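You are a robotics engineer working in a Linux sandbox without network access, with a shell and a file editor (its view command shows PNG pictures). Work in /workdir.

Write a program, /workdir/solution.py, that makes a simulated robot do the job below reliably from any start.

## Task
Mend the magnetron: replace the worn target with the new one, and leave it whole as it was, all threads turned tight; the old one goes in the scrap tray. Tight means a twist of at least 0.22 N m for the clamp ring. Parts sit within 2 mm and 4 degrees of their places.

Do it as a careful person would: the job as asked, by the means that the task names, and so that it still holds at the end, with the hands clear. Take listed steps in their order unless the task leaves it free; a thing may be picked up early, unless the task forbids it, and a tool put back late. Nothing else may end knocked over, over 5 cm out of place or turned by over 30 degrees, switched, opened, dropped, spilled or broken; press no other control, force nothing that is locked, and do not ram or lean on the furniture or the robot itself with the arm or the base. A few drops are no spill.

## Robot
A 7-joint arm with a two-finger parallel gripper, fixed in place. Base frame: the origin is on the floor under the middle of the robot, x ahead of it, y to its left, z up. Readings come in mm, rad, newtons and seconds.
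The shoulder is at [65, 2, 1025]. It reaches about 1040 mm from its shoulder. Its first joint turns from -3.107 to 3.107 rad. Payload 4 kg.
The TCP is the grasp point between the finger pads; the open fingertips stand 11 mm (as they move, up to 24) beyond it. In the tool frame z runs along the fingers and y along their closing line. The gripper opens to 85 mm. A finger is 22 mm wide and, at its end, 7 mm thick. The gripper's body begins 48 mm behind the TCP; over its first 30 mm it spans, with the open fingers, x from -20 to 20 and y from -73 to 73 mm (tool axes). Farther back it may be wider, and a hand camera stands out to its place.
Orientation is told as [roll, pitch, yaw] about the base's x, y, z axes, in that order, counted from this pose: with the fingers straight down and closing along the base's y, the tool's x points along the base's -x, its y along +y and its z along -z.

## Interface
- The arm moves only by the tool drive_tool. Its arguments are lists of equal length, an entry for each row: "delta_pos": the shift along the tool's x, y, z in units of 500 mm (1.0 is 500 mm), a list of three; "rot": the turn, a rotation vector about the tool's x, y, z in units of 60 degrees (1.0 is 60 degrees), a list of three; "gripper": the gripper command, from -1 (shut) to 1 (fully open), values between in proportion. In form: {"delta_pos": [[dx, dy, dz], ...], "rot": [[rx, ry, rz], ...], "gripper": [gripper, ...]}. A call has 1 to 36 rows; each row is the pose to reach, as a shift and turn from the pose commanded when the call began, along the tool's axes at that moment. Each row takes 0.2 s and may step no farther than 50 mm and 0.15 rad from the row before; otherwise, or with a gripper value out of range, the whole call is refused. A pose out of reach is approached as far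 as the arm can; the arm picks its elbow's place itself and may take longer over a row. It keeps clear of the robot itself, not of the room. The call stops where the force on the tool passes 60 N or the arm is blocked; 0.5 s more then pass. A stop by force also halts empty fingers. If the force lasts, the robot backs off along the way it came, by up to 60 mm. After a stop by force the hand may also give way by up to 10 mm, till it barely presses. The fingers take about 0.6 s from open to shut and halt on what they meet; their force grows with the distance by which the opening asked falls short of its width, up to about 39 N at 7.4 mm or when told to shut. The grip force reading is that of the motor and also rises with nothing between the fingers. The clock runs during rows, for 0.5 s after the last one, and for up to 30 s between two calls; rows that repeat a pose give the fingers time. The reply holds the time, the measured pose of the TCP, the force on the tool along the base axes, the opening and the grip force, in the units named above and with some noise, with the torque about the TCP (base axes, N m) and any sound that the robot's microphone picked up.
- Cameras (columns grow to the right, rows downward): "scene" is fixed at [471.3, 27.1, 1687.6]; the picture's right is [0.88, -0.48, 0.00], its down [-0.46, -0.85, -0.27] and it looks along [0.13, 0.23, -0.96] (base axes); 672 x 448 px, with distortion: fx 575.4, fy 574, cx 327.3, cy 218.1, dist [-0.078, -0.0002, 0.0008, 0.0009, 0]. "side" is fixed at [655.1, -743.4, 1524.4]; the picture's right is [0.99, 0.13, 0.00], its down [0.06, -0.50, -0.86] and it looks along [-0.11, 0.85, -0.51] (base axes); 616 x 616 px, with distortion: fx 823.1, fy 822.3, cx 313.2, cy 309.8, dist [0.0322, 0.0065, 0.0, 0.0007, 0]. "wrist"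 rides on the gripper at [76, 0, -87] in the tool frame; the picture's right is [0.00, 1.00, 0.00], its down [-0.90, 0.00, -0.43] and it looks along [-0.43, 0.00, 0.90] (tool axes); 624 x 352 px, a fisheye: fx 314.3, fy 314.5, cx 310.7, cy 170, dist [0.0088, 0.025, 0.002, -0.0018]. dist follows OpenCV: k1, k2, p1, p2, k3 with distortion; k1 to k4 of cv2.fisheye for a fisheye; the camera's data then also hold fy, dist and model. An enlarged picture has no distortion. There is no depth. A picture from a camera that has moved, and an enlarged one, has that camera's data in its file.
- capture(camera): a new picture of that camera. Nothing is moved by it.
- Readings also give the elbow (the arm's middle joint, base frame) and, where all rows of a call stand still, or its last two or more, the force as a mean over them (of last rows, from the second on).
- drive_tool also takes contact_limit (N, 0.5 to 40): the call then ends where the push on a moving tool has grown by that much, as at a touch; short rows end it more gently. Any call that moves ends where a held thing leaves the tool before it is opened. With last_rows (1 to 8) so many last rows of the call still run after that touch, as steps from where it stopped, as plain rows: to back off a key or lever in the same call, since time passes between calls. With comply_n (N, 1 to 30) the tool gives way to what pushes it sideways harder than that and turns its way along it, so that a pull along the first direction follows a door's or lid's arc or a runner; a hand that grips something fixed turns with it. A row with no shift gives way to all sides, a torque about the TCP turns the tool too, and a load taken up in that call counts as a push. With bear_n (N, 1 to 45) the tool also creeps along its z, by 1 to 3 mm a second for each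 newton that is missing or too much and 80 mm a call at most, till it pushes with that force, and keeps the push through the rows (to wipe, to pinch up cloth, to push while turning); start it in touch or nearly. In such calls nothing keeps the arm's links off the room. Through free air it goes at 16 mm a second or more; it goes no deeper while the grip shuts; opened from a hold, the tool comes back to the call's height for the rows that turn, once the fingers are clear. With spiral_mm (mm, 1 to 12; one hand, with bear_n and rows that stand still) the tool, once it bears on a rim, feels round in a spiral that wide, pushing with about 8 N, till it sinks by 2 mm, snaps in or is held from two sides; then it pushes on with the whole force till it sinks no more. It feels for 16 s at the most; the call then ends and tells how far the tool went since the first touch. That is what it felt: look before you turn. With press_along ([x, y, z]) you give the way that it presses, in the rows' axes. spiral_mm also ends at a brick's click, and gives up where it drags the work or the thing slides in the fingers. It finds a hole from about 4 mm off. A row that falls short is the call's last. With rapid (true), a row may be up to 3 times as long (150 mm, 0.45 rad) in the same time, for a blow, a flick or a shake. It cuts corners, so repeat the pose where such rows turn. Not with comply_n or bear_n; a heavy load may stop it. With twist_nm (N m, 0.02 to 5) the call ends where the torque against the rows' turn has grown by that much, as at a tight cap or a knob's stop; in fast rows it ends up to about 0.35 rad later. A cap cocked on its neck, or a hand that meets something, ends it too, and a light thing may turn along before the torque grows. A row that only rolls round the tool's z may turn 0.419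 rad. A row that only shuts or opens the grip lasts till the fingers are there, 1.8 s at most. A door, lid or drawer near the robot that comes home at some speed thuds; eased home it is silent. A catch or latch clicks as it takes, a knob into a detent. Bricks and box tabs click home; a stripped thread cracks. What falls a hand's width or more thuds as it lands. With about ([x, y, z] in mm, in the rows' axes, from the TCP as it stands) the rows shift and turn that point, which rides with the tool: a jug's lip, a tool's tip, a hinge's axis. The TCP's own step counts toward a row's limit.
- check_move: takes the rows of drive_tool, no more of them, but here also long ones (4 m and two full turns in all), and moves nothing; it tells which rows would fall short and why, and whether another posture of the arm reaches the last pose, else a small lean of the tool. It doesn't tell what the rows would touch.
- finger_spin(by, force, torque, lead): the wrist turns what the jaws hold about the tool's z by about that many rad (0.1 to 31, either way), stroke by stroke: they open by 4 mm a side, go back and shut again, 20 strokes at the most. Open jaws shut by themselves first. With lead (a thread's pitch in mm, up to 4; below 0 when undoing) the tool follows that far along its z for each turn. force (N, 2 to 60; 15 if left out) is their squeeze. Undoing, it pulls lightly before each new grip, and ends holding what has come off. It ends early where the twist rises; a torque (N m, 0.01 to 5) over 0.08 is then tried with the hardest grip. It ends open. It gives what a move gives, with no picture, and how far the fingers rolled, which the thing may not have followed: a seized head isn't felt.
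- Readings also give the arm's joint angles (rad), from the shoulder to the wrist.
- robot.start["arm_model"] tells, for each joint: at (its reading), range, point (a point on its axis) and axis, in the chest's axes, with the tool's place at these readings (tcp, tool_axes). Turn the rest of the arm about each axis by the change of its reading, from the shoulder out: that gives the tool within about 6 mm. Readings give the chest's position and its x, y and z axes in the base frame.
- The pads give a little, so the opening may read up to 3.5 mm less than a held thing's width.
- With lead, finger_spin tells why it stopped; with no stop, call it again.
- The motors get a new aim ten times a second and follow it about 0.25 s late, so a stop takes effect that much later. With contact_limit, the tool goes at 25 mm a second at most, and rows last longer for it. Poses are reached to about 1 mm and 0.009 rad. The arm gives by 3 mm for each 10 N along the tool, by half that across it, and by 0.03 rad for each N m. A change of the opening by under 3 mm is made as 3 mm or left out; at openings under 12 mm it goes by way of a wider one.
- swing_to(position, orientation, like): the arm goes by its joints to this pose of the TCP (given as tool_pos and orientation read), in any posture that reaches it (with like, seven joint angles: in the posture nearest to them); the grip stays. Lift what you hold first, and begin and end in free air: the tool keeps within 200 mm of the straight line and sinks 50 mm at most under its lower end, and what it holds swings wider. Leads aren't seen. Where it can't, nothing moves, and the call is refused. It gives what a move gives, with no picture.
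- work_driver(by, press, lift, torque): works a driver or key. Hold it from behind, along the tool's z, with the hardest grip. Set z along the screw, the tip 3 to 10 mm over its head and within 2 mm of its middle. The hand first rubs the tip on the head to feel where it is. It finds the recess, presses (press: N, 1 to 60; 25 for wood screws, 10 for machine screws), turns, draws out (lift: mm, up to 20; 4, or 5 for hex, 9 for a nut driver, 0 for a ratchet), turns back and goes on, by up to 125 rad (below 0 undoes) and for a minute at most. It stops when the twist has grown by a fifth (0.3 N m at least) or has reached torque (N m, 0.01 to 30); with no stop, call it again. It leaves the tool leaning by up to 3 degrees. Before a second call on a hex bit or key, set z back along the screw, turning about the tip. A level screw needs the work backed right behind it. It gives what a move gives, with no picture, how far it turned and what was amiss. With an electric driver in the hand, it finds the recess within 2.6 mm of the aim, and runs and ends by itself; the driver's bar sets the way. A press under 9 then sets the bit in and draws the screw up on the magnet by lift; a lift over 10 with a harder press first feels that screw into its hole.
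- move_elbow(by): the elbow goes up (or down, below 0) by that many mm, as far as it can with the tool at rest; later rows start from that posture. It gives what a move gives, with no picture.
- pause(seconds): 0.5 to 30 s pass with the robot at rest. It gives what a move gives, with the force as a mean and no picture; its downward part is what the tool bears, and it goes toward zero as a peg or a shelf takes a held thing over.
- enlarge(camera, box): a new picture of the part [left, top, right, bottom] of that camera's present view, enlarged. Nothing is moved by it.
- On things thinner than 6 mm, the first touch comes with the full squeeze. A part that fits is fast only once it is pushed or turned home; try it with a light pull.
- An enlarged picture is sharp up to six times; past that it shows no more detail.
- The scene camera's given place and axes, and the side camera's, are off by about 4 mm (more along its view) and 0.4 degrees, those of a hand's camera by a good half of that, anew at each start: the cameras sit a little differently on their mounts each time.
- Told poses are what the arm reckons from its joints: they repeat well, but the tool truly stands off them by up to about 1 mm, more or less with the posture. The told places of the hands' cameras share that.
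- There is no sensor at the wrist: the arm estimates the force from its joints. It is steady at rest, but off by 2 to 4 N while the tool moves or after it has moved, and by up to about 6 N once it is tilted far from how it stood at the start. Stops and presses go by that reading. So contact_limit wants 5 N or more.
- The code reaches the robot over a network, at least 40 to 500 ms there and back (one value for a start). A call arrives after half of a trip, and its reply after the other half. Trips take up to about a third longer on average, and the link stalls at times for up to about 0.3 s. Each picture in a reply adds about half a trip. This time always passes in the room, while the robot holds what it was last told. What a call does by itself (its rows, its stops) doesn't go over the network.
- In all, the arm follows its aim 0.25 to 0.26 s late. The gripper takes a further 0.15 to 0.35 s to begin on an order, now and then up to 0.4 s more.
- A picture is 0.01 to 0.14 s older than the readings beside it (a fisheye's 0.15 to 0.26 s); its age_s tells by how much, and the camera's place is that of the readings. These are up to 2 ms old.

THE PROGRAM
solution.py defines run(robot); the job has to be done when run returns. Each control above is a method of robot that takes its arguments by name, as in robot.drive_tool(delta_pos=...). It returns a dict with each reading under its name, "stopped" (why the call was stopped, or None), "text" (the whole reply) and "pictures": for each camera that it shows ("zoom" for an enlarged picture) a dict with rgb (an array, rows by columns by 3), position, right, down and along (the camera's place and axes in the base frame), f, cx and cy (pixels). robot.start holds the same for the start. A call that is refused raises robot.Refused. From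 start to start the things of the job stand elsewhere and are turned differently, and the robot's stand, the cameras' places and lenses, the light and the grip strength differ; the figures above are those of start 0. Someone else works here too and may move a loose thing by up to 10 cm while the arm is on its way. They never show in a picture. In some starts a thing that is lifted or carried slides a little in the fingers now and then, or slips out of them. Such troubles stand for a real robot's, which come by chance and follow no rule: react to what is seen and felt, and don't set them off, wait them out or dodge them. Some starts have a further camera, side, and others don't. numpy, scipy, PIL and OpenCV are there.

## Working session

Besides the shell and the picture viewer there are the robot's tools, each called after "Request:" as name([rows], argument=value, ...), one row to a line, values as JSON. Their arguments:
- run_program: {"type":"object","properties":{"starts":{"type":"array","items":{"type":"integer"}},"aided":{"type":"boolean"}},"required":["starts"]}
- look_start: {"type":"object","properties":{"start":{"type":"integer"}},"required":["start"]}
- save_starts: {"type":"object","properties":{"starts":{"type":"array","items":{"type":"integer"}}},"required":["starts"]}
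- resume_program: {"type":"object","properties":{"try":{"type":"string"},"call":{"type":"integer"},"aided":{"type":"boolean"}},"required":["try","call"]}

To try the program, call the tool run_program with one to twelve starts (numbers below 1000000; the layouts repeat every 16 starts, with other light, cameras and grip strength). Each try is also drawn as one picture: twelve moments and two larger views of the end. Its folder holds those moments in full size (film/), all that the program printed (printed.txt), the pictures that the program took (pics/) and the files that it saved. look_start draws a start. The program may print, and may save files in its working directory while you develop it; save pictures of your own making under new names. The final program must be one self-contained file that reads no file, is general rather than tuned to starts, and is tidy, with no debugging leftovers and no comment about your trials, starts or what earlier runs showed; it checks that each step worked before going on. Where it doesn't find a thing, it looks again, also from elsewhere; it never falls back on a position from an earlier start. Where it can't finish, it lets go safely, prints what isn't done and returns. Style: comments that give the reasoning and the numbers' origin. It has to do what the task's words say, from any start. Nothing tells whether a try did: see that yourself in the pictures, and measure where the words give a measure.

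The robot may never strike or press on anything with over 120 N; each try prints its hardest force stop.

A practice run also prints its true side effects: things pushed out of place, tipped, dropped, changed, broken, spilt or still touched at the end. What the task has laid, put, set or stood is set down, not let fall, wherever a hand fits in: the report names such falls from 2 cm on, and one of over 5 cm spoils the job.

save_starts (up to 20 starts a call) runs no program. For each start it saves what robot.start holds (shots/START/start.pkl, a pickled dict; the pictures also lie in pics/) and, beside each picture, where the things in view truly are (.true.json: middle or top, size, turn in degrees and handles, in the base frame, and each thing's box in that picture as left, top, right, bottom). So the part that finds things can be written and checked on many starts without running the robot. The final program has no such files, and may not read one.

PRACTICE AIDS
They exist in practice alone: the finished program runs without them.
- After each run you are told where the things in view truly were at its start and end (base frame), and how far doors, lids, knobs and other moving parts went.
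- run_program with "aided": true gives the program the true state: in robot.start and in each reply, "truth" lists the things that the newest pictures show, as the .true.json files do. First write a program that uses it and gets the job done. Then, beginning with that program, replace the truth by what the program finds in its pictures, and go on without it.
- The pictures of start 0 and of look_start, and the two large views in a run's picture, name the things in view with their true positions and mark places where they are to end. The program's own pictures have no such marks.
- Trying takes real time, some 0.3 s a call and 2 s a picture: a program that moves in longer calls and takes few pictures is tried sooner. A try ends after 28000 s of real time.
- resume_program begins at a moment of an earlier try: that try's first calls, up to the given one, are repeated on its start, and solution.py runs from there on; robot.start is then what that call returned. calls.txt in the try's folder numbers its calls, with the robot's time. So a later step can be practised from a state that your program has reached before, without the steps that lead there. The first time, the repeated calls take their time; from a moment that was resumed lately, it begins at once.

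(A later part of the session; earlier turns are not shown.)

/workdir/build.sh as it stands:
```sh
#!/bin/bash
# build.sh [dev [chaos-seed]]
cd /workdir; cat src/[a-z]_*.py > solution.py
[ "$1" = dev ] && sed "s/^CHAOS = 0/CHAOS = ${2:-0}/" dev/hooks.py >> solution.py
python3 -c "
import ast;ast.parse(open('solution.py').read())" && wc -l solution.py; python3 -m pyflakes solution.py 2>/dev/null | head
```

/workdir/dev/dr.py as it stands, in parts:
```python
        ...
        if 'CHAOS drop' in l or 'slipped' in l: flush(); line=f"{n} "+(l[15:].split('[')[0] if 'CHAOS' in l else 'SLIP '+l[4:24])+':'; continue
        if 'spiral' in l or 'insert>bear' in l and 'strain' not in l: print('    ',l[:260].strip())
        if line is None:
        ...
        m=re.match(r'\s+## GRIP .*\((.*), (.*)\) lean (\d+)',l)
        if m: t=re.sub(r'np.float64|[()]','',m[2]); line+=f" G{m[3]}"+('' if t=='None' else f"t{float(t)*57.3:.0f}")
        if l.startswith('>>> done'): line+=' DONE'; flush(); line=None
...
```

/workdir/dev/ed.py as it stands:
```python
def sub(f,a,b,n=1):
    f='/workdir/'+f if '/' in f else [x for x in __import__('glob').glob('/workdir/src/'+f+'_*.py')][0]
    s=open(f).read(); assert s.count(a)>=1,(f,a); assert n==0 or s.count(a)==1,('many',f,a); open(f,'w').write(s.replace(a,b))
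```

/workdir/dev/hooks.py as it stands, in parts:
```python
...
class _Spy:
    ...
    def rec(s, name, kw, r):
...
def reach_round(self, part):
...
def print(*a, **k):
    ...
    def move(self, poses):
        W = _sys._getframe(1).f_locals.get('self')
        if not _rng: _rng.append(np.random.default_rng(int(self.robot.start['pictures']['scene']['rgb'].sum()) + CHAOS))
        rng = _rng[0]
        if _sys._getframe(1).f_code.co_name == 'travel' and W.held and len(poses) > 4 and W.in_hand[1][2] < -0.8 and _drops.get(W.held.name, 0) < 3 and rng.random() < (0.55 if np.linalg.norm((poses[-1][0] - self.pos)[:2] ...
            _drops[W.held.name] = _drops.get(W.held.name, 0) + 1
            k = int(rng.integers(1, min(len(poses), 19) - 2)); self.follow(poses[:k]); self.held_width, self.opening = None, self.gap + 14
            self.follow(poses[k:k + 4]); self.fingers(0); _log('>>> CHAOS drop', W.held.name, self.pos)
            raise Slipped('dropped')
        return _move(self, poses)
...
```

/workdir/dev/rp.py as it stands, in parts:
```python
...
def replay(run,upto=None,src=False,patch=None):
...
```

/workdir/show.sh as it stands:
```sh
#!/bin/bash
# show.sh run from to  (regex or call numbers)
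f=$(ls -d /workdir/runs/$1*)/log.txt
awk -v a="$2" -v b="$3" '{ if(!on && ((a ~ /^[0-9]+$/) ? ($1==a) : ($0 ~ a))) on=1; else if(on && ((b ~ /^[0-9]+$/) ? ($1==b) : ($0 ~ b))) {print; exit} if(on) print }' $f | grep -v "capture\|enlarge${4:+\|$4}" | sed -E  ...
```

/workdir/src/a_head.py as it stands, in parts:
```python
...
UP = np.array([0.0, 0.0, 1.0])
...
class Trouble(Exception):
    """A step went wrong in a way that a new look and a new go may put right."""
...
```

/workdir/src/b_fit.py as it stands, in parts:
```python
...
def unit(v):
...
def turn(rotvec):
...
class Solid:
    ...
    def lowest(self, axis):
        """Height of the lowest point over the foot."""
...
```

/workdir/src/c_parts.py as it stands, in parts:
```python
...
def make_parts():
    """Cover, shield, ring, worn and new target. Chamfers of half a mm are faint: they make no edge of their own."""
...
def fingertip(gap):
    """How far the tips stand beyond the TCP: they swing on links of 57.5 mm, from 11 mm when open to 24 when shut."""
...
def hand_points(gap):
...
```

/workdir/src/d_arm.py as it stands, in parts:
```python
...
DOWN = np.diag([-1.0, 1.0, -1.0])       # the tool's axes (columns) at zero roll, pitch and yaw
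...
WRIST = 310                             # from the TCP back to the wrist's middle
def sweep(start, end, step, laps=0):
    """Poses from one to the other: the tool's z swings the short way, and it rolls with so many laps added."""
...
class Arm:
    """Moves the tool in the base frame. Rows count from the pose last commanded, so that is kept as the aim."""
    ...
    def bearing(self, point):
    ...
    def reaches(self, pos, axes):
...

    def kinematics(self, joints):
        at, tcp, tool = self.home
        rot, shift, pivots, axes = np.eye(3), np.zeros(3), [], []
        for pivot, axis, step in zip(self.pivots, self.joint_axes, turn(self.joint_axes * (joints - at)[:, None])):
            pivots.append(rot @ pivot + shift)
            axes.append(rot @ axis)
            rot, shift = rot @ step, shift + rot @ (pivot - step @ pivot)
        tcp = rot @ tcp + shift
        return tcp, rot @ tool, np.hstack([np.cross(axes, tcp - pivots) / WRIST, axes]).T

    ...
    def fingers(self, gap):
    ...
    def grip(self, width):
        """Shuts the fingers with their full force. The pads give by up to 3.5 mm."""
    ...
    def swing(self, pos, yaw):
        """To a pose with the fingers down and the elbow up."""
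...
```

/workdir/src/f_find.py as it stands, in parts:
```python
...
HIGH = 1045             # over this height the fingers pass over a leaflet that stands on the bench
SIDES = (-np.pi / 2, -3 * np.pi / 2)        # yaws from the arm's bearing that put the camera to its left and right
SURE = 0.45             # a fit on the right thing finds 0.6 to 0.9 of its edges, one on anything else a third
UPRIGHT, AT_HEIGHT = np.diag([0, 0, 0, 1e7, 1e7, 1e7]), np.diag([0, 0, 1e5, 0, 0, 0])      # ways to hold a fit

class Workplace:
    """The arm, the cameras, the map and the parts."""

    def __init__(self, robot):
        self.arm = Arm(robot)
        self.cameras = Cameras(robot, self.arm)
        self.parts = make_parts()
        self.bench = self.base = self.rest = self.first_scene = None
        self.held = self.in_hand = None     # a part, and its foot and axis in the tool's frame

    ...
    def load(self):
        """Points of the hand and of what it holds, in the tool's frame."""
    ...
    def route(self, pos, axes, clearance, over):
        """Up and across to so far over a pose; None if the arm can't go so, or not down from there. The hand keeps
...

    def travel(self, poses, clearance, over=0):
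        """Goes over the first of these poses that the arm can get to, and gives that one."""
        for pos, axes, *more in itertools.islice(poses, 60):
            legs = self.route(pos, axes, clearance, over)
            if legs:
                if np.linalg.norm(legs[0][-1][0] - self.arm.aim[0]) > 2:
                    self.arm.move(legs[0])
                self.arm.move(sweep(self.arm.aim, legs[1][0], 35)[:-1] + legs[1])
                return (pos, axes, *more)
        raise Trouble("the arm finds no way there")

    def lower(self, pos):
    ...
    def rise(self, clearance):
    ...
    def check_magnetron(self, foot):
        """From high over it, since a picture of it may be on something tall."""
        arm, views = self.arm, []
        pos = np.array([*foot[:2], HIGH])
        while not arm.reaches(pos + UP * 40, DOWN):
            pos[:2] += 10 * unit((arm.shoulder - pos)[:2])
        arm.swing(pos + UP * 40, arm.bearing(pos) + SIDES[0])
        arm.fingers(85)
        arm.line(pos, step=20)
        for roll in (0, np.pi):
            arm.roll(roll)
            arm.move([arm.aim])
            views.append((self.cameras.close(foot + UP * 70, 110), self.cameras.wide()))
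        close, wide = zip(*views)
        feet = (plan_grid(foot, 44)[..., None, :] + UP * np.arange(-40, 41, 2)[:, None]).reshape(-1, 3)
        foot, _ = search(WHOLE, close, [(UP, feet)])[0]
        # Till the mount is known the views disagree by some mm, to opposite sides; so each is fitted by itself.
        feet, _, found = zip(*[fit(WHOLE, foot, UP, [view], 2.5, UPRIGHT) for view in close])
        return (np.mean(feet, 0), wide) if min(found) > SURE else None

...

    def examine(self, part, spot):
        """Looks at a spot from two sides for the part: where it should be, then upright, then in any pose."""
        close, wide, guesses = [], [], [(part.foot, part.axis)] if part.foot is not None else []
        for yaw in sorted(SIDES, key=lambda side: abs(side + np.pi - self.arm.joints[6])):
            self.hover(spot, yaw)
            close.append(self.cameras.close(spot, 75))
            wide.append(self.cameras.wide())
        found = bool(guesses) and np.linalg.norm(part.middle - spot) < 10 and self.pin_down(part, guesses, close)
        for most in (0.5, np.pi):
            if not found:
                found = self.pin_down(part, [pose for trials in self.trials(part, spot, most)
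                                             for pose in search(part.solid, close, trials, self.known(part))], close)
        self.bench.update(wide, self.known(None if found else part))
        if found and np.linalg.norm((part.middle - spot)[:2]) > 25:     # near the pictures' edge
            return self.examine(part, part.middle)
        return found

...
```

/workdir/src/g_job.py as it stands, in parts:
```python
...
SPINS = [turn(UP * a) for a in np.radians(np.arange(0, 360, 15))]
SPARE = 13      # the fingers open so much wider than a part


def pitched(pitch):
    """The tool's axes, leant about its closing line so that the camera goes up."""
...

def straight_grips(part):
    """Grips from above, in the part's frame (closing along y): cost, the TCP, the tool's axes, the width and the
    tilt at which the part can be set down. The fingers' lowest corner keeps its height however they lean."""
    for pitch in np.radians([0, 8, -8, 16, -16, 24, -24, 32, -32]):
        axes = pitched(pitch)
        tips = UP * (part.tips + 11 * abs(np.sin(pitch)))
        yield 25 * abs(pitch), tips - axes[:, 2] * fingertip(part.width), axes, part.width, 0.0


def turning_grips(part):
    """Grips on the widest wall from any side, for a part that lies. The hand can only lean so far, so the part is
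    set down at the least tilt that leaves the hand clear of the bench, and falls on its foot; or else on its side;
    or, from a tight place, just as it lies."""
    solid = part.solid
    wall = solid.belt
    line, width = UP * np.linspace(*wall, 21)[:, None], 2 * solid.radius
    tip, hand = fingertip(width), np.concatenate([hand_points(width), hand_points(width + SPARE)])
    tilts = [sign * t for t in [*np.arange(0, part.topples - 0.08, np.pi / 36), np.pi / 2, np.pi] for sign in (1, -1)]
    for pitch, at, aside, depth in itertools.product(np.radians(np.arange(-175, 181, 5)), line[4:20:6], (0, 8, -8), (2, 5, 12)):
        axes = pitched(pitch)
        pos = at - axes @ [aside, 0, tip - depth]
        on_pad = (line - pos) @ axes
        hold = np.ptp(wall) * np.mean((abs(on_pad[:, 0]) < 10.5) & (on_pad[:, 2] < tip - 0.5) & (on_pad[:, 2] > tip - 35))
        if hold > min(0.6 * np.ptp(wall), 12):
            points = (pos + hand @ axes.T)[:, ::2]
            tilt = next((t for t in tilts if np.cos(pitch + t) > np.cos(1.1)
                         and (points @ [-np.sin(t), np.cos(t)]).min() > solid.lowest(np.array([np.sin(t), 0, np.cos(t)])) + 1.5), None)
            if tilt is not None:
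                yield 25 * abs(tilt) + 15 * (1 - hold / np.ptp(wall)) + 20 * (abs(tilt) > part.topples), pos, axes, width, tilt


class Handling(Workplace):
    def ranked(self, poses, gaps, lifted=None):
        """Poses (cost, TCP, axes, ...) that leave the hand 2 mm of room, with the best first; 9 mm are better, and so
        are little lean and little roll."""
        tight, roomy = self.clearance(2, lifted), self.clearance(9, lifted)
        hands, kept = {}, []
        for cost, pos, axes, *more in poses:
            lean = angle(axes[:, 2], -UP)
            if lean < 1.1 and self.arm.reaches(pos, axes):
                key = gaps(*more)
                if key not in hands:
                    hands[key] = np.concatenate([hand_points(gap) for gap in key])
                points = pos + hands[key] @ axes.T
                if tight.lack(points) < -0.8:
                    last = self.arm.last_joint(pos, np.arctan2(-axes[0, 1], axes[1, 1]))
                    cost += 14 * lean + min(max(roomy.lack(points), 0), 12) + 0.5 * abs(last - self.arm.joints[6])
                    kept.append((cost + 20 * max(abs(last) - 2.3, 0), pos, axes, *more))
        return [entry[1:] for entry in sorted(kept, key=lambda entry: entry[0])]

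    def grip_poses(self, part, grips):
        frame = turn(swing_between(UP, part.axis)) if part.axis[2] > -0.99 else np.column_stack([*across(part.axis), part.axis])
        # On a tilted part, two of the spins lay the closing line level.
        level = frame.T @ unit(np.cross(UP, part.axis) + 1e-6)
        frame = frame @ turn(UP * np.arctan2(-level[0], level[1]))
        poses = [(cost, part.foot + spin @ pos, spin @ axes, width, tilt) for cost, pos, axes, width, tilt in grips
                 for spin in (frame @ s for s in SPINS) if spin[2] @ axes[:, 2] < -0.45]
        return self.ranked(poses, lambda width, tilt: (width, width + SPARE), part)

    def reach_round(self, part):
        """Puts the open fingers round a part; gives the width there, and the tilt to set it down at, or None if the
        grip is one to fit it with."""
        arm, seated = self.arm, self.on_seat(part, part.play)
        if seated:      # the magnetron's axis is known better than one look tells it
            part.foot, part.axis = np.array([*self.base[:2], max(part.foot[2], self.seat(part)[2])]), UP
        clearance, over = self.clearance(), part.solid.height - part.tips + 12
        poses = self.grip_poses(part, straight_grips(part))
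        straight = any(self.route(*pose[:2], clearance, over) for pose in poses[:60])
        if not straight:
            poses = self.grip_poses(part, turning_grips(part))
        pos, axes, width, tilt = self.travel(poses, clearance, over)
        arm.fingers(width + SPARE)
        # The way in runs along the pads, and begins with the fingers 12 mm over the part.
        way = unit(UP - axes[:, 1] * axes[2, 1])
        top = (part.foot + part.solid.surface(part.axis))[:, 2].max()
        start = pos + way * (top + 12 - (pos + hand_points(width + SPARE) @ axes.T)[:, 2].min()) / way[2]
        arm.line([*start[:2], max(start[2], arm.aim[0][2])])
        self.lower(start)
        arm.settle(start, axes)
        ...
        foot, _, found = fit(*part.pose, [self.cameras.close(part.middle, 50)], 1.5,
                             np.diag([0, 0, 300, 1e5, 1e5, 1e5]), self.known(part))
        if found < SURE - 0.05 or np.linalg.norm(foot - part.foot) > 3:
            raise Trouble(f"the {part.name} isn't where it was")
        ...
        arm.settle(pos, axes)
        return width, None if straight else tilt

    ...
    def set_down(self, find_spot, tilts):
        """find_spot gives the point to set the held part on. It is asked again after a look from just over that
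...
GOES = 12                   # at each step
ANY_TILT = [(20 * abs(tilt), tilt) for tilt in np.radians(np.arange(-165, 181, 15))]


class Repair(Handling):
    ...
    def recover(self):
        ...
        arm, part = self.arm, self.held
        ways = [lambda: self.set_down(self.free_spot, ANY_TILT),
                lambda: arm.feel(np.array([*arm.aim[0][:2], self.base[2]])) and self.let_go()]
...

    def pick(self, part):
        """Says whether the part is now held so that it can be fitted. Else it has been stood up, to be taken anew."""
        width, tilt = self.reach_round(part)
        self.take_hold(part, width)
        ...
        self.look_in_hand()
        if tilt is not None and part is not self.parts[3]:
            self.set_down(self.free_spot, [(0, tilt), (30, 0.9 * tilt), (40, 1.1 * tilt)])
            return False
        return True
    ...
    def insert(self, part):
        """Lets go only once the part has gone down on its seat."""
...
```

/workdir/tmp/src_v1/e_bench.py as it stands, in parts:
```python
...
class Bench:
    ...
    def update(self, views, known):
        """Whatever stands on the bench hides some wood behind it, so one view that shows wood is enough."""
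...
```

```bash
cd /workdir && cat > tmp/ed5.py <<'EOF'
import sys; sys.path.insert(0,'dev')
from ed import sub
sub('f','SURE = 0.45             # a fit on the right thing finds 0.6 to 0.9 of its edges, one on anything else a third','SURE = 0.5              # a fit on the right thing finds 0.6 to 0.9 of its edges, one on anything else a third')
sub('g','found < SURE - 0.05 or','found < SURE - 0.1 or')
sub('d','''    def kinematics(self, joints):''','''    def within_reach(self, pos, axes=DOWN):
        """The place nearest to that one, at its height, that the tool reaches."""
        pos = np.array(pos, float)
        while not self.reaches(pos, axes) and np.linalg.norm((self.shoulder - pos)[:2]) > 250:
            pos[:2] += 10 * unit((self.shoulder - pos)[:2])
        return pos

    def kinematics(self, joints):''')
sub('f','''        pos = np.array([*foot[:2], HIGH])
        while not arm.reaches(pos + UP * 40, DOWN):
            pos[:2] += 10 * unit((arm.shoulder - pos)[:2])
        arm.swing(pos + UP * 40, arm.bearing(pos) + SIDES[0])
        arm.fingers(85)
        arm.line(pos, step=20)
''','''        pos = arm.within_reach([*foot[:2], HIGH + 40])
        arm.swing(pos, arm.bearing(pos) + SIDES[0])
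        arm.fingers(85)
        arm.line(pos - UP * 40, step=20)
''')
sub('f','''        for pos, axes, *more in itertools.islice(poses, 60):
            legs = self.route(pos, axes, clearance, over)
            if legs:
                if np.linalg.norm(legs[0][-1][0] - self.arm.aim[0]) > 2:
                    self.arm.move(legs[0])
                self.arm.move(sweep(self.arm.aim, legs[1][0], 35)[:-1] + legs[1])
                return (pos, axes, *more)
        raise Trouble("the arm finds no way there")
''','''        poses = list(itertools.islice(poses, 60))
        for pos, axes, *more in poses:
            legs = self.route(pos, axes, clearance, over)
            if legs:
                if np.linalg.norm(legs[0][-1][0] - self.arm.aim[0]) > 2:
                    self.arm.move(legs[0])
                self.arm.move(sweep(self.arm.aim, legs[1][0], 35)[:-1] + legs[1])
                return (pos, axes, *more)
        if not poses:
            raise Trouble("there is no room for the hand")
        if unwound:
            raise Trouble("the arm finds no way there")
        self.unwind(clearance)
        return self.travel(poses, clearance, over, True)

    def unwind(self, clearance):
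        """Leaning can leave the wrist so that no straight way leads on. High up, the arm swings to its usual posture."""
        arm = self.arm
        self.rise(clearance)
        pos = arm.within_reach(arm.within_reach([*arm.pos[:2], HIGH + 80]), arm.axes)
        arm.line(pos, step=12)
        arm.swing(pos, arm.bearing(pos) + SIDES[0])
''')
sub('f','def travel(self, poses, clearance, over=0):','def travel(self, poses, clearance, over=0, unwound=False):')
sub('f','def examine(self, part, spot):','def examine(self, part, spot, again=True):')
sub('f','''        if found and np.linalg.norm((part.middle - spot)[:2]) > 25:     # near the pictures' edge
            return self.examine(part, part.middle)''','''        if found and again and np.linalg.norm((part.middle - spot)[:2]) > 25:       # near the pictures' edge
            return self.examine(part, part.middle, False)''')
# tilts
sub('g','''def straight_grips(part):
    """Grips from above, in the part's frame (closing along y): cost, the TCP, the tool's axes, the width and the
    tilt at which the part can be set down. The fingers' lowest corner keeps its height however they lean."""''',
'''def release_tilts(part):
    """Costs and tilts to let a part go at: so small that it falls on its foot, or else flat on its side or its top."""
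    tilts = [*np.arange(0, part.topples - 0.08, np.pi / 36), np.pi / 2, np.pi]
    return [(25 * tilt + 20 * (tilt > part.topples), sign * tilt) for tilt in tilts for sign in (1, -1)]


def straight_grips(part):
    """Grips from above, in the part's frame (closing along y): cost, the TCP, the tool's axes and the width. The
    fingers' lowest corner keeps its height however they lean."""''')
sub('g','axes, part.width, 0.0','axes, part.width')
sub('g','''    """Grips on the widest wall from any side, for a part that lies. The hand can only lean so far, so the part is
    set down at the least tilt that leaves the hand clear of the bench, and falls on its foot; or else on its side;
    or, from a tight place, just as it lies."""
    solid = part.solid
    wall = solid.belt
    line, width = UP * np.linspace(*wall, 21)[:, None], 2 * solid.radius
    tip, hand = fingertip(width), np.concatenate([hand_points(width), hand_points(width + SPARE)])
    tilts = [sign * t for t in [*np.arange(0, part.topples - 0.08, np.pi / 36), np.pi / 2, np.pi] for sign in (1, -1)]
    for pitch, at, aside, depth in itertools.product(np.radians(np.arange(-175, 181, 5)), line[4:20:6], (0, 8, -8), (2, 5, 12)):
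        axes = pitched(pitch)
        pos = at - axes @ [aside, 0, tip - depth]
        on_pad = (line - pos) @ axes
        hold = np.ptp(wall) * np.mean((abs(on_pad[:, 0]) < 10.5) & (on_pad[:, 2] < tip - 0.5) & (on_pad[:, 2] > tip - 35))
        if hold > min(0.6 * np.ptp(wall), 12):
            points = (pos + hand @ axes.T)[:, ::2]
            tilt = next((t for t in tilts if np.cos(pitch + t) > np.cos(1.1)
                         and (points @ [-np.sin(t), np.cos(t)]).min() > solid.lowest(np.array([np.sin(t), 0, np.cos(t)])) + 1.5), None)
            if tilt is not None:
                yield 25 * abs(tilt) + 15 * (1 - hold / np.ptp(wall)) + 20 * (abs(tilt) > part.topples), pos, axes, width, tilt
''','''    """Grips on the widest wall from any side, for a part that lies. The hand can only lean so far, and has to stay
    clear of the bench; the nearer to upright that lets the part be set down, the better is the grip."""
    solid, length = part.solid, np.ptp(part.solid.belt)
    line, width = UP * np.linspace(*solid.belt, 21)[:, None], 2 * solid.radius
    tip, hand = fingertip(width), np.concatenate([hand_points(width), hand_points(width + SPARE)])
    costs, tilts = np.transpose(release_tilts(part))
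    ups = np.column_stack([-np.sin(tilts), 0 * tilts, np.cos(tilts)])       # at each tilt, in the part's frame
    floors = np.array([solid.lowest(up) for up in ups]) + 1.5
    pitches = np.radians(np.arange(-175, 181, 5))
    for pitch, at, aside, depth in itertools.product(pitches, line[4:20:6], (0, 8, -8), (2, 5, 12)):
        axes = pitched(pitch)
        pos = at - axes @ [aside, 0, tip - depth]
        x, _, z = ((line - pos) @ axes).T
        share = np.mean((abs(x) < 10.5) & (z < tip - 0.5) & (z > tip - 35))      # of the wall that the pads cover
        if share > min(0.6, 12 / length):
            possible = (np.cos(pitch + tilts) > np.cos(LEAN)) & (((pos + hand @ axes.T) @ ups.T).min(0) > floors)
            if possible.any():
                yield costs[possible].min() + 15 * (1 - share), pos, axes, width
''')
sub('g','SPARE = 13      # the fingers open so much wider than a part\n','SPARE = 13      # the fingers open so much wider than a part\nLEAN = 1.1      # of the hand at the most; beyond that, the wrist comes too near the bench\n')
sub('g','if lean < 1.1 and','if lean < LEAN and')
sub('g','''spin @ axes, width, tilt) for cost, pos, axes, width, tilt in grips''','''spin @ axes, width) for cost, pos, axes, width in grips''')
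sub('g','lambda width, tilt: (width','lambda width: (width')
sub('g','''        """Puts the open fingers round a part; gives the width there, and the tilt to set it down at, or None if the
        grip is one to fit it with."""''','''        """Puts the open fingers round a part; gives the width there, and whether it is a grip to fit it with."""''')
sub('g','pos, axes, width, tilt = self.travel','pos, axes, width = self.travel')
sub('g','return width, None if straight else tilt','return width, straight')
sub('g','''ANY_TILT = [(20 * abs(tilt), tilt) for tilt in np.radians(np.arange(-165, 181, 15))]
''','')
sub('g','self.free_spot, ANY_TILT','self.free_spot, release_tilts(part)')
sub('g','''        width, tilt = self.reach_round(part)''','''        width, straight = self.reach_round(part)''')
sub('g','''        if tilt is not None and part is not self.parts[3]:
            self.set_down(self.free_spot, [(0, tilt), (30, 0.9 * tilt), (40, 1.1 * tilt)])
''','''        if not straight and part is not self.parts[3]:
            self.set_down(self.free_spot, release_tilts(part))
''')
s=open('dev/hooks.py').read()
s=s.replace("rng.random() < (0.55 if","rng.random() * (3 if W.held.name == 'shield' else 1) < (0.55 if")
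open('dev/hooks.py','w').write(s)
s=open('dev/dr.py').read()
s=s.replace("""line+=f" G{m[3]}"+('' if t=='None' else f"t{float(t)*57.3:.0f}")""","""line+=f" G{m[3]}"+('' if t in ('None','True') else 't')""")
s=s.replace("if 'spiral' in l or 'insert>bear' in l and 'strain' not in l: print('    ',l[:260].strip())","if 'insert>bear' in l and 'strain' not in l: print('    ',n,l[l.find('first touch'):][:90].strip())")
open('dev/dr.py','w').write(s)
EOF
python3 tmp/ed5.py && ./build.sh dev 3 && cat > tmp/r1.py <<'EOF'
import sys; sys.path.insert(0,'dev')
from rp import *
import time
def patch(g):
    old=g['fit']
    def fit(solid,*a,**k):
        r=old(solid,*a,**k)
        if solid is g['WHOLE']: print(round(r[2],2),end=' ')
        return r
    g['fit']=fit
for run in sorted(glob.glob('runs/02[0-3]*')):
    print(run,end=' '); g=replay(run,36,src=True,patch=patch)
t=time.time(); print([len(list(g['turning_grips'](p))) for p in g['make_parts']()],time.time()-t)
EOF
python3 tmp/r1.py
```

```text
1727 solution.py
runs/020_start10 0.8 0.8 0.85 0.66 end
runs/020_start2 0.75 0.72 0.8 0.68 end
runs/020_start5 0.79 0.77 0.62 0.63 end
runs/021_start4 0.15 0.17 0.77 0.65 end
runs/021_start6 0.73 0.7 0.77 0.68 end
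runs/021_start7 0.76 0.75 0.82 0.69 end
runs/022_start12 0.82 0.81 0.84 0.61 end
runs/022_start13 0.84 0.75 0.87 0.59 end
runs/023_start11 0.8 0.81 0.83 0.69 end
runs/023_start8 0.83 0.82 0.85 end
runs/023_start9 0.84 0.83 0.86 0.7 end
[1915, 1638, 1118, 1248, 1248] 1.1790549755096436
```

Request:
run_program(starts=[15,3,14], aided=true)

```text
start 15: the program ran to its end; ended at 1438 s after 992 calls; force stops 0; side effects: none; picture: runs/024_start15/film.png
truly, at the start (base frame, mm): new target middle [455.0, 531.0, 747.0], turned 24.0 degrees; shield middle [558.0, 304.0, 808.0], turned -45.0 degrees; dust cover middle [558.0, 304.0, 842.0], turned -45.0 degrees; scrap tray top [728.0, 234.0, 744.0], turned -45.0 degrees; white specimen carton left front ear middle [147.0, 488.0, 741.0], turned to -0.0 degrees (shut 90.0, open 0.0); white specimen carton inner wall middle [259.0, 526.0, 741.0], turned to 0.0 degrees (shut 90.0, open 0.0); white specimen carton wall top middle [240.0, 545.0, 741.0], turned to 0.0 degrees (shut 90.0, open 0.0); white specimen carton front wall middle [221.0, 564.0, 741.0], turned to -0.0 degrees (shut 90.0, open 0.0); white specimen carton left side middle [71.0, 564.0, 741.0], turned to -0.0 degrees (shut 90.0, open 0.0)
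truly, at the end (base frame, mm): new target middle [406.0, 304.0, 747.0], turned -149.0 degrees; clamp ring middle [565.0, 144.0, 751.0], turned -129.0 degrees; shield middle [470.0, 218.0, 767.0], turned 128.0 degrees; dust cover middle [471.0, 390.0, 752.0], turned 164.0 degrees; worn target middle [748.0, 228.0, 751.0], turned -100.0 degrees; scrap tray top [745.0, 228.0, 744.0], turned -37.0 degrees; white specimen carton left front ear middle [147.0, 488.0, 741.0], turned to -0.0 degrees (shut 90.0, open 0.0); white specimen carton left side middle [71.0, 564.0, 741.0], turned to -0.0 degrees (shut 90.0, open 0.0); white specimen carton inner wall middle [259.0, 526.0, 741.0], turned to 0.0 degrees (shut 90.0, open 0.0)
truly, parts that move: white specimen carton left front ear turns from 90 (shut) to 0 (open) degrees: -0 at the start, -0 to -0 on the way, -0 at the end; white specimen carton inner wall turns from 90 (shut) to 0 (open) degrees: 0 at the start, 0 to 0 on the way, 0 at the end; white specimen carton wall top turns from 90 (shut) to 0 (open) degrees: 0 at the start, 0 to 0 on the way, 0 at the end; white specimen carton front wall turns from 90 (shut) to 0 (open) degrees: -0 at the start, -0 to -0 on the way, -0 at the end; white specimen carton left side turns from 90 (shut) to 0 (open) degrees: -0 at the start, -0 to -0 on the way, -0 at the end; white specimen carton right front ear turns from 90 (shut) to 0 (open) degrees: -0 at the start, -0 to -0 on the way, -0 at the end; white specimen carton right side turns from 90 (shut) to 0 (open) degrees: -0 at the start, -0 to -0 on the way, -0 at the end; white specimen carton right back ear turns from 90 (shut) to 0 (open) degrees: 0 at the start, 0 to 0 on the way, 0 at the end
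done: find the magnetron
done: find the new target
take the dust cover off: dropped
take the dust cover off: dropped
take the dust cover off: dropped
done: take the dust cover off
take the shield off: dropped
done: take the shield off
unscrew the clamp ring: dropped
done: unscrew the clamp ring
put the worn target in the scrap tray: dropped
done: put the worn target in the scrap tray
fit the new target: dropped
fit the new target: it slipped out of the fingers
I can't fit the new target. Not done: fit the new target; screw the clamp ring tight; press the shield on; press the dust cover on; see that the worn target is still in the tray

start 3: the program ran to its end; ended at 1446 s after 903 calls; force stops 0; side effects: none; picture: runs/024_start3/film.png
truly, at the start (base frame, mm): new target middle [299.0, 630.0, 747.0], turned -99.0 degrees; shield middle [417.0, 446.0, 808.0], turned -45.0 degrees; dust cover middle [417.0, 446.0, 842.0], turned -45.0 degrees; scrap tray top [587.0, 375.0, 744.0], turned -45.0 degrees; scrap tray middle [587.0, 375.0, 750.0], turned -45.0 degrees
truly, at the end (base frame, mm): new target middle [417.0, 446.0, 817.0], turned -121.0 degrees; clamp ring middle [417.0, 446.0, 815.0], turned -53.0 degrees; shield middle [487.0, 343.0, 767.0], turned -179.0 degrees; dust cover middle [329.0, 359.0, 752.0], turned -30.0 degrees; worn target middle [591.0, 379.0, 751.0], turned 48.0 degrees; scrap tray top [598.0, 381.0, 744.0], turned -50.0 degrees
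truly, parts that move: white specimen carton inner wall turns from 90 (shut) to 0 (open) degrees: 0 at the start, 0 to 0 on the way, 0 at the end; white specimen carton wall top turns from 90 (shut) to 0 (open) degrees: 0 at the start, 0 to 0 on the way, 0 at the end; white specimen carton right front ear turns from 90 (shut) to 0 (open) degrees: -0 at the start, -0 to -0 on the way, -0 at the end; white specimen carton front wall turns from 90 (shut) to 0 (open) degrees: -0 at the start, -0 to -0 on the way, -0 at the end; white specimen carton left front ear turns from 90 (shut) to 0 (open) degrees: -0 at the start, -0 to -0 on the way, -0 at the end; white specimen carton right side turns from 90 (shut) to 0 (open) degrees: -0 at the start, -0 to -0 on the way, -0 at the end; white specimen carton left side turns from 90 (shut) to 0 (open) degrees: -0 at the start, -0 to -0 on the way, -0 at the end
done: find the magnetron
done: find the new target
done: take the dust cover off
done: take the shield off
unscrew the clamp ring: dropped
done: unscrew the clamp ring
put the worn target in the scrap tray: it slipped out of the fingers
done: put the worn target in the scrap tray
done: fit the new target
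screw the clamp ring tight: dropped
screw the clamp ring tight: dropped
the ring holds 0.46 N m after 3.1 turns
done: screw the clamp ring tight
press the shield on: dropped
press the shield on: the arm didn't get there (it fell short)
I can't press the shield on. Not done: press the shield on; press the dust cover on; see that the worn target is still in the tray

start 14: the program ran to its end; ended at 1299 s after 733 calls; force stops 0; side effects: none; picture: runs/024_start14/film.png
truly, at the start (base frame, mm): new target middle [397.0, 400.0, 747.0], turned -172.0 degrees; shield middle [452.0, 340.0, 808.0], turned -45.0 degrees; dust cover middle [452.0, 340.0, 842.0], turned -45.0 degrees; scrap tray top [500.0, 477.0, 744.0], turned 41.0 degrees; white specimen carton inner wall middle [153.0, 561.0, 741.0], turned to 0.0 degrees (shut 90.0, open 0.0); white specimen carton wall top middle [134.0, 580.0, 741.0], turned to 0.0 degrees (shut 90.0, open 0.0); white specimen carton left front ear middle [41.0, 524.0, 741.0], turned to -0.0 degrees (shut 90.0, open 0.0); white specimen carton front wall middle [115.0, 599.0, 741.0], turned to -0.0 degrees (shut 90.0, open 0.0); scrap tray middle [500.0, 477.0, 750.0], turned 41.0 degrees; white specimen carton right front ear middle [190.0, 673.0, 741.0], turned to -0.0 degrees (shut 90.0, open 0.0); white specimen carton left side middle [-35.0, 599.0, 741.0], turned to -0.0 degrees (shut 90.0, open 0.0); white specimen carton middle [40.0, 674.0, 741.0], turned 45.0 degrees
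truly, at the end (base frame, mm): new target middle [368.0, 428.0, 747.0], turned -151.0 degrees; clamp ring middle [567.0, 400.0, 751.0], turned 137.0 degrees; shield middle [379.0, 242.0, 767.0], turned -30.0 degrees; dust cover middle [544.0, 259.0, 752.0], turned -6.0 degrees; worn target middle [501.0, 478.0, 751.0], turned -26.0 degrees; scrap tray top [500.0, 478.0, 744.0], turned 41.0 degrees; white specimen carton left front ear middle [41.0, 524.0, 741.0], turned to -0.0 degrees (shut 90.0, open 0.0); white specimen carton inner wall middle [153.0, 561.0, 741.0], turned to 0.0 degrees (shut 90.0, open 0.0)
truly, parts that move: white specimen carton inner wall turns from 90 (shut) to 0 (open) degrees: 0 at the start, 0 to 0 on the way, 0 at the end; white specimen carton wall top turns from 90 (shut) to 0 (open) degrees: 0 at the start, 0 to 0 on the way, 0 at the end; white specimen carton left front ear turns from 90 (shut) to 0 (open) degrees: -0 at the start, -0 to -0 on the way, -0 at the end; white specimen carton front wall turns from 90 (shut) to 0 (open) degrees: -0 at the start, -0 to -0 on the way, -0 at the end; white specimen carton right front ear turns from 90 (shut) to 0 (open) degrees: -0 at the start, -0 to -0 on the way, -0 at the end; white specimen carton left side turns from 90 (shut) to 0 (open) degrees: -0 at the start, -0 to -0 on the way, -0 at the end; white specimen carton right side turns from 90 (shut) to 0 (open) degrees: -0 at the start, -0 to -0 on the way, -0 at the end
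done: find the magnetron
done: find the new target
take the dust cover off: dropped
done: take the dust cover off
done: take the shield off
unscrew the clamp ring: dropped
done: unscrew the clamp ring
done: put the worn target in the scrap tray
fit the new target: dropped
I can't fit the new target. Not done: fit the new target; screw the clamp ring tight; press the shield on; press the dust cover on; see that the worn target is still in the tray
```

```bash
cd /workdir && python3 dev/dr.py 024
```

```text
== 024_start14
79 dust cover :. (0/0) (0/0) G0 (0/0) DONE
221 clamp ring :.. (180/180) (180/180) G30t (90/90) G29t (0/0) G0 (0/0) DONE
391 new target :... S. (176/180) G1t (180/180) G0t (180/180) G0t (180/180) G0t (180/180) G0t (180/180) G0t (180/180) G0t (180/180) G0t (180/180) G0t (180/180) G0t (180/180) G0t [fit the new target; screw th @730]
== 024_start15
78 dust cover :.. (180/180) (180/180) G60t. (0/0) G0
141 dust cover :... S (0/0) G0
187 dust cover :. (0/0) (0/0) G0 (0/0) DONE
258 shield :. (180/180) (180/180) G30t (90/90) G58 (0/0) DONE
396 clamp ring :... S. (180/180) G30t (180/180) G30t (90/90) G25t (0/0) G0 (0/0) DONE
571 worn target :. (0/0) (0/0) G0 (0/0) DONE
641 new target :... S. (180/180) G0t (180/180) G0t (180/179) G0t (180/180) G0t (180/180) G0t
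806 SLIP fit the new target: :.. (180/180) G0t (180/180) G0t (180/180) G0t (180/179) G0t (180/180) G0t (180/180) G0t [fit the new target; screw th @989]
== 024_start3
185 clamp ring :. (0/0) (0/0) G0 (0/0) DONE
253 SLIP put the worn target :.. (180/180) (180/180) G30t (180/180) DONE
327 >>> CHAOS offset new target
     331 first touch: [-1.1, -3.8, -6.0] stopped in row 10: it sank and bears again, or is held fro
363 clamp ring :... S (0/0) G0
     463 first touch: [1.2, 0.3, -2.9] stopped in row 10: it sank and bears again, or is held from
410 clamp ring :... S (0/0) G0 [>>> CHAOS offset clamp ring @455] (0/0) [>>> the ring holds 0.46 N m  @524] (0/0) DONE
562 shield :... S. (180/180) G30t [the arm didn't get there (it @602] (180/180) G30t (180/180) G30t (180/180) G30t (180/180) G30t (180/180) G30t (180/180) G30t (180/180) G30t (180/180) G30t (180/180) G30t (180/180) G30t [press the shield on; press t @900]
```

```bash
cd /workdir && cat > dev/mv.py <<'EOF'
"""mv.py run [name]: when a thing moved"""
import sys,pickle,glob,numpy as np
for d in sorted(glob.glob('/workdir/runs/'+sys.argv[1]+'*')):
    R=pickle.load(open(d+'/rec.pkl','rb')); last={}; out=[]
    for i,(n,k,r) in enumerate(R):
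        if isinstance(r,str): continue
        for t in r.get('truth') or []:
            if t['name'] in ('dust cover','shield','clamp ring','worn target','new target') or 'carton' in t['name']: continue
            c=np.array(t.get('centre',t.get('top')))[:2]
            if t['name'] in last and np.abs(c-last[t['name']][1]).max()>2: out.append(f"{t['name']} {last[t['name']][0]}-{i} {c-last[t['name']][1]}")
            last[t['name']]=(i,c)
    print(d.split('/')[-1],out)
EOF
python3 dev/mv.py 024
```

```text
024_start14 []
024_start15 ['scrap tray 569-570 [17. -6.]']
024_start3 ['scrap tray 361-362 [9. 6.]']
```

```bash
cd /workdir && grep -n "GRIP" -B12 runs/024_start14/log.txt | grep "travel" | awk '$1+0>0' | tail -22 | head -3 | cut -c1-100; cat > tmp/r2.py <<'EOF'
import sys; sys.path.insert(0,'dev')
from ds import *
for p in make_parts():
    G=list(turning_grips(p))
    best={}
    for c,pos,axes,w in G:
        pitch=round(np.degrees(np.arctan2(-axes[0,2],-axes[2,2])))
        # inverted on the bench: height over the bench is height - z
        pts=pos+np.concatenate([hand_points(w),hand_points(w+SPARE)])@axes.T
        room=(p.solid.height-pts[:,2]).min()
        if room>0.8 and c<best.get(pitch,(1e9,))[0]: best[pitch]=(round(c),round(room,1))
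    print(p.name,{k:(v[0],float(v[1])) for k,v in sorted(best.items()) if k>0})
EOF
python3 tmp/r2.py
```

```text
152-98 t173 reach_round>reach_round>travel 4 [555.6, 249.7, 800.0] [-0.0, -0.0, 2.16] F [0.0, 0.0, -
210-134 t233 reach_round>reach_round>travel 2 [452.6, 339.0, 866.6] [0.0, -0.0, 2.35] F [0.4, -0.1, 
370-240 t454 reach_round>reach_round>travel 5 [592.8, 409.9, 796.2] [0.0, -0.52, -0.99] F [1.2, 0.5,
dust cover {130: (31, 3.6), 135: (33, 1.8), 140: (59, 7.5), 145: (59, 8.0), 150: (59, 8.6), 155: (99, 4.0), 160: (99, 5.4), 165: (99, 6.9), 170: (99, 8.4), 175: (99, 3.0), 180: (99, 4.6)}
shield {115: (70, 1.6), 120: (68, 2.0), 125: (67, 7.0), 130: (67, 18.2), 135: (66, 11.3), 140: (66, 5.4), 145: (65, 5.3), 150: (64, 7.9), 155: (104, 5.3), 160: (104, 12.5), 165: (104, 13.1), 170: (104, 13.8), 175: (104, 14.7), 180: (104, 15.6)}
clamp ring {130: (65, 3.2), 135: (61, 2.0), 140: (61, 2.0), 145: (61, 1.3), 150: (61, 1.4), 155: (101, 1.6), 160: (101, 1.7), 165: (101, 1.9), 170: (101, 2.1), 175: (101, 2.4), 180: (101, 2.6)}
worn target {170: (104, 1.5), 175: (104, 1.7), 180: (104, 2.0)}
new target {170: (104, 1.5), 175: (104, 1.7), 180: (104, 2.0)}
```

```bash
cd /workdir && W=150 ./show.sh 024_start3 596 640 "fit \|hover\|settle" | cut -c1-130 | head -30; cat > tmp/r3.py <<'EOF'
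import sys; sys.path.insert(0,'dev')
from rp import *
def patch(g):
    old=g['Workplace'].route
    def route(s,pos,axes,cl,over):
        r=old(s,pos,axes,cl,over)
        if s.held and s.arm.robot.n in range(597,640): print(s.arm.robot.n,pos.round(),'z',axes[:,2].round(2),'x',axes[:,0].round(2),bool(r))
        return r
    g['Workplace'].route=route
g=replay('runs/024_start3',640,patch=patch)
EOF
python3 tmp/r3.py | head -30
```

```text
  ## GRIP shield (np.float64(57.0), False) lean 30
597 take_hold>grip>fingers 1 [335.9, 541.3, 766.9] [-0.0, -0.52, -1.12] F [-0.6, -0.8, 0.9] Tz 0.18 g 57.0 j0.7 e1119
598 pick>pull_out>strain 5 [336.6, 541.3, 780.8] [-0.0, -0.52, -1.12] F [-0.8, -2.5, -2.1] Tz 0.1 g 57.0 j0.7 e1125
  ## HAND shield 0.0s [-14.77   0.2  -22.39] [0.51 0.   0.86] err [ 0.4   0.33 -0.92] tilt 179.1 true 180
600 unwind>rise>line 5 [336.1, 541.7, 808.4] [-0.0, -0.52, -1.12] F [-0.1, -2.0, -2.5] Tz 0.07 g 57.0 j0.7 e1138
601 travel>unwind>line 20 [300.2, 471.8, 1034.6] [-0.0, -0.52, -1.12] F [-0.5, -1.8, -2.3] Tz 0.14 g 57.0 j0.7 e1295
602 travel>unwind>line 9 [290.5, 452.4, 1099.2] [0.01, -0.52, -1.11] F [-1.3, -1.0, -3.6] Tz 0.15 g 57.0 j1.0 e1313 OOR: row 6 (ro
>>> press the shield on: the arm didn't get there (it fell short)
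603 set_down>carry>travel 18 [488.2, 337.6, 868.7] [-0.0, -0.53, -1.57] F [-0.2, -2.3, -0.8] Tz 0.1 g 56.2 j0.9 e1229
  ## HAND shield 0.1s [-14.53  -0.09 -22.61] [0.51 0.   0.86] err [ 0.14 -0.24 -0.94] tilt 179.4 true 180
606 recover>set_down>line 8 [487.7, 337.4, 792.5] [-0.01, -0.53, -1.57] F [0.7, -0.5, -1.0] Tz -0.08 g 56.2 j0.9 e1193
608 recover>set_down>feel 11 7 [488.4, 337.6, 767.5] [-0.0, -0.53, -1.57] F [-0.6, -1.8, 0.6] Tz 0.05 g 56.2 j0.9 e1179 stopped in
609 recover>set_down>feel 8 7 [488.4, 337.7, 767.4] [-0.0, -0.53, -1.57] F [-0.1, -1.9, 0.9] Tz 0.05 g 56.2 j0.9 e1179 stopped in 
610 set_down>let_go>fingers 1 [488.5, 337.7, 767.4] [-0.0, -0.53, -1.57] F [0.2, -1.7, 0.5] Tz 0.06 g 69.9 j0.9 e1179
611 set_down>let_go>line 10 [488.4, 337.8, 837.0] [-0.0, -0.53, -1.57] F [0.0, -2.2, 0.2] Tz -0.06 g 69.9 j0.9 e1216
612 recover>line 7 [488.4, 337.4, 877.4] [-0.0, -0.53, -1.57] F [-0.2, -1.3, -0.1] Tz -0.01 g 69.9 j0.9 e1234
  ## PIN shield True 1.1s [488.63 337.61 794.39] err [ 0.63  0.61 -1.11] tilt 180.0 true 180
622 reach_round>reach_round>travel 6 [488.3, 336.3, 807.4] [0.0, -0.52, 2.61] F [-1.5, -1.5, 0.7] Tz -0.07 g 84.7 j-0.7 e1248
623 reach_round>reach_round>fingers 1 [489.3, 336.8, 807.2] [0.0, -0.52, 2.61] F [-1.4, -1.6, 0.5] Tz -0.11 g 69.9 j-0.7 e1247
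624 reach_round>reach_round>line 4 [489.2, 337.0, 826.2] [0.0, -0.52, 2.61] F [-2.8, -0.9, -1.0] Tz -0.2 g 69.9 j-0.7 e1257
625 reach_round>lower>feel 1 10 [489.0, 336.9, 825.7] [0.0, -0.52, 2.61] F [-2.9, -0.9, -0.9] Tz -0.2 g 69.9 j-0.7 e1257
630 reach_round>lower>feel 12 10 [488.3, 337.7, 767.9] [-0.0, -0.53, 2.61] F [-0.8, -1.1, 0.3] Tz -0.05 g 69.9 j-0.7 e1225
  ## GRIP shield (np.float64(57.0), False) lean 30
633 take_hold>grip>fingers 1 [489.2, 337.5, 767.4] [0.0, -0.52, 2.61] F [-1.1, -0.7, -0.5] Tz -0.05 g 55.9 j-0.7 e1225
634 pick>pull_out>strain 5 [488.7, 337.9, 781.3] [0.0, -0.52, 2.61] F [-1.6, -1.2, -3.7] Tz -0.11 g 55.9 j-0.7 e1233
  ## HAND shield 0.1s [-13.66  -0.51 -23.95] [ 0.5  -0.    0.87] err [ 0.01  0.37 -0.63] tilt 180.0 true 180
636 set_down>carry>travel 5 [487.2, 341.7, 782.4] [0.01, -0.52, 3.14] F [0.2, -2.5, -1.2] Tz -0.19 g 55.9 j-0.4 e1183
  ## HAND shield 0.0s [-13.4   -0.41 -24.57] [ 0.49 -0.    0.87] err [ 0.5   0.22 -0.12] tilt 179.3 true 180
639 pick>set_down>feel 8 7 [487.3, 341.8, 767.3] [0.0, -0.52, 3.14] F [-0.7, -2.4, 0.6] Tz -0.17 g 55.9 j-0.4 e1175 stopped in row
640 pick>set_down>feel 9 7 [487.4, 341.8, 767.3] [0.0, -0.52, 3.14] F [-0.7, -2.6, 1.2] Tz -0.18 g 55.9 j-0.4 e1175 stopped in row
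599 [489. 336. 773.] z [ 0.22  0.83 -0.51] x [0.13 0.49 0.86] False
599 [489. 336. 773.] z [ 0.43  0.75 -0.51] x [0.26 0.44 0.86] False
599 [489. 336. 773.] z [ 0.6   0.61 -0.51] x [0.36 0.36 0.86] False
599 [489. 336. 773.] z [ 0.74  0.43 -0.51] x [0.44 0.26 0.86] False
599 [489. 336. 773.] z [ 0.83  0.23 -0.51] x [0.49 0.13 0.86] False
599 [489. 337. 773.] z [ 0.86  0.   -0.51] x [ 0.51 -0.    0.86] False
599 [489. 338. 771.] z [-0.14 -0.49 -0.86] x [ 0.22  0.83 -0.51] False
599 [489. 338. 771.] z [-0.14 -0.49 -0.86] x [ 0.22  0.83 -0.51] False
599 [489. 338. 771.] z [-0.   -0.51 -0.86] x [ 0.    0.86 -0.51] False
599 [489. 338. 771.] z [-0.   -0.51 -0.86] x [ 0.    0.86 -0.51] False
599 [490. 338. 771.] z [-0.26 -0.44 -0.86] x [ 0.43  0.74 -0.51] False
599 [490. 338. 771.] z [-0.26 -0.44 -0.86] x [ 0.43  0.74 -0.51] False
599 [490. 337. 771.] z [-0.36 -0.36 -0.86] x [ 0.61  0.61 -0.51] False
599 [490. 337. 771.] z [-0.36 -0.36 -0.86] x [ 0.61  0.61 -0.51] False
599 [490. 337. 771.] z [-0.45 -0.25 -0.86] x [ 0.74  0.43 -0.51] False
599 [490. 337. 771.] z [-0.45 -0.25 -0.86] x [ 0.74  0.43 -0.51] False
599 [490. 337. 771.] z [-0.5  -0.13 -0.86] x [ 0.83  0.22 -0.51] False
599 [490. 337. 771.] z [-0.5  -0.13 -0.86] x [ 0.83  0.22 -0.51] False
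599 [488. 337. 771.] z [ 0.44 -0.26 -0.86] x [-0.74  0.43 -0.51] False
599 [488. 337. 771.] z [ 0.44 -0.26 -0.86] x [-0.74  0.43 -0.51] False
599 [491. 337. 771.] z [-0.51  0.   -0.86] x [ 0.86 -0.   -0.51] False
599 [491. 337. 771.] z [-0.51  0.   -0.86] x [ 0.86 -0.   -0.51] False
599 [488. 336. 771.] z [ 0.49 -0.14 -0.86] x [-0.83  0.22 -0.51] False
599 [488. 336. 771.] z [ 0.49 -0.14 -0.86] x [-0.83  0.22 -0.51] False
599 [491. 336. 771.] z [-0.49  0.14 -0.86] x [ 0.83 -0.22 -0.51] False
599 [491. 336. 771.] z [-0.49  0.14 -0.86] x [ 0.83 -0.22 -0.51] False
599 [491. 336. 771.] z [-0.44  0.26 -0.86] x [ 0.74 -0.43 -0.51] False
599 [491. 336. 771.] z [-0.44  0.26 -0.86] x [ 0.74 -0.43 -0.51] False
599 [490. 336. 771.] z [-0.36  0.36 -0.86] x [ 0.61 -0.61 -0.51] False
599 [490. 336. 771.] z [-0.36  0.36 -0.86] x [ 0.61 -0.61 -0.51] False
```

```bash
cd /workdir && cat > tmp/k1.py <<'EOF'
import sys; sys.path.insert(0,'dev')
from ds import *
import types
D=[]
for run in ['023_start8','023_start11','024_start15','024_start3','024_start14','022_start12']:
    R=pickle.load(open(f'runs/{run}/rec.pkl','rb'))
    arm=Arm(types.SimpleNamespace(start=R[0][2])); prev=R[0][2]
    for i,(n,k,r) in enumerate(R[1:],1):
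        if isinstance(r,str) or 'joint angles' not in r: continue
        if n=='drive_tool' and not r['stopped'] and 'bear_n' not in k:
            j0,j1=np.array(prev['joint angles']),np.array(r['joint angles'])
            if np.abs(j1-j0).max()>0.25: D.append((run,i,arm,j0,j1,np.array(k['delta_pos'])*500,np.array(k['rot'])*np.pi/3,r['elbow'],'out of reach' in r['text']))
        prev=r
print(len(D))
pickle.dump([(d[0],d[1],{k:v for k,v in d[2].__dict__.items() if k not in('robot','readings')},*d[3:]) for d in D],open('tmp/kin.pkl','wb'))
EOF
python3 tmp/k1.py; cat > tmp/k2.py <<'EOF'
import sys; sys.path.insert(0,'dev')
from ds import *
D=pickle.load(open('tmp/kin.pkl','rb'))
def sim(d,w,damp=1e-4,pull=0,sub=1):
    arm=Arm.__new__(Arm); arm.__dict__.update(d[2]); j=d[3].copy(); p0,r0,_=arm.kinematics(j)
    for dp,dr in zip(d[5],d[6]):
        pos,axes=p0+r0@dp,r0@turn(dr)
        for _ in range(2):
            tcp,tool,J=arm.kinematics(j); miss=np.concatenate([(pos-tcp)/WRIST,Rotation.from_matrix(axes@tool.T).as_rotvec()])
            Jw=J*w; j+=w*(Jw.T@np.linalg.solve(Jw@Jw.T+damp*np.eye(6),miss))
    return j
if __name__=='__main__':
  lean=[d for d in D if abs(d[3][4])>0.9 or abs(d[4][4])>0.9 or d[4][5]<0.3][::2]; norm=D[::12]
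  for name,w in (('frozen',np.array([1,1,1e-4,1,1,1,1.])),('minnorm',np.ones(7)),('half',np.array([1,1,.6,1,1,1,1.])),('big',np.array([.6,.6,.6,.6,1,1,1.]))):
    for S in (norm,lean):
        E=np.array([np.abs(sim(d,w)-d[4]).max() for d in S]); print(name,len(S),np.percentile(E,[50,80,95,100]),end=' | ')
    print()
EOF
python3 tmp/k2.py
```

```text
1259
frozen 105 [0.39 0.66 0.7  0.73] | frozen 10 [0.47 1.09 2.25 2.53] | 
minnorm 105 [0.01 0.01 0.02 0.17] | minnorm 10 [0.01 0.02 0.05 0.07] | 
half 105 [0.16 0.3  0.32 0.35] | half 10 [0.19 0.23 0.36 0.47] | 
big 105 [0.19 0.35 0.38 0.42] | big 10 [0.36 0.42 0.7  0.86] | 
```

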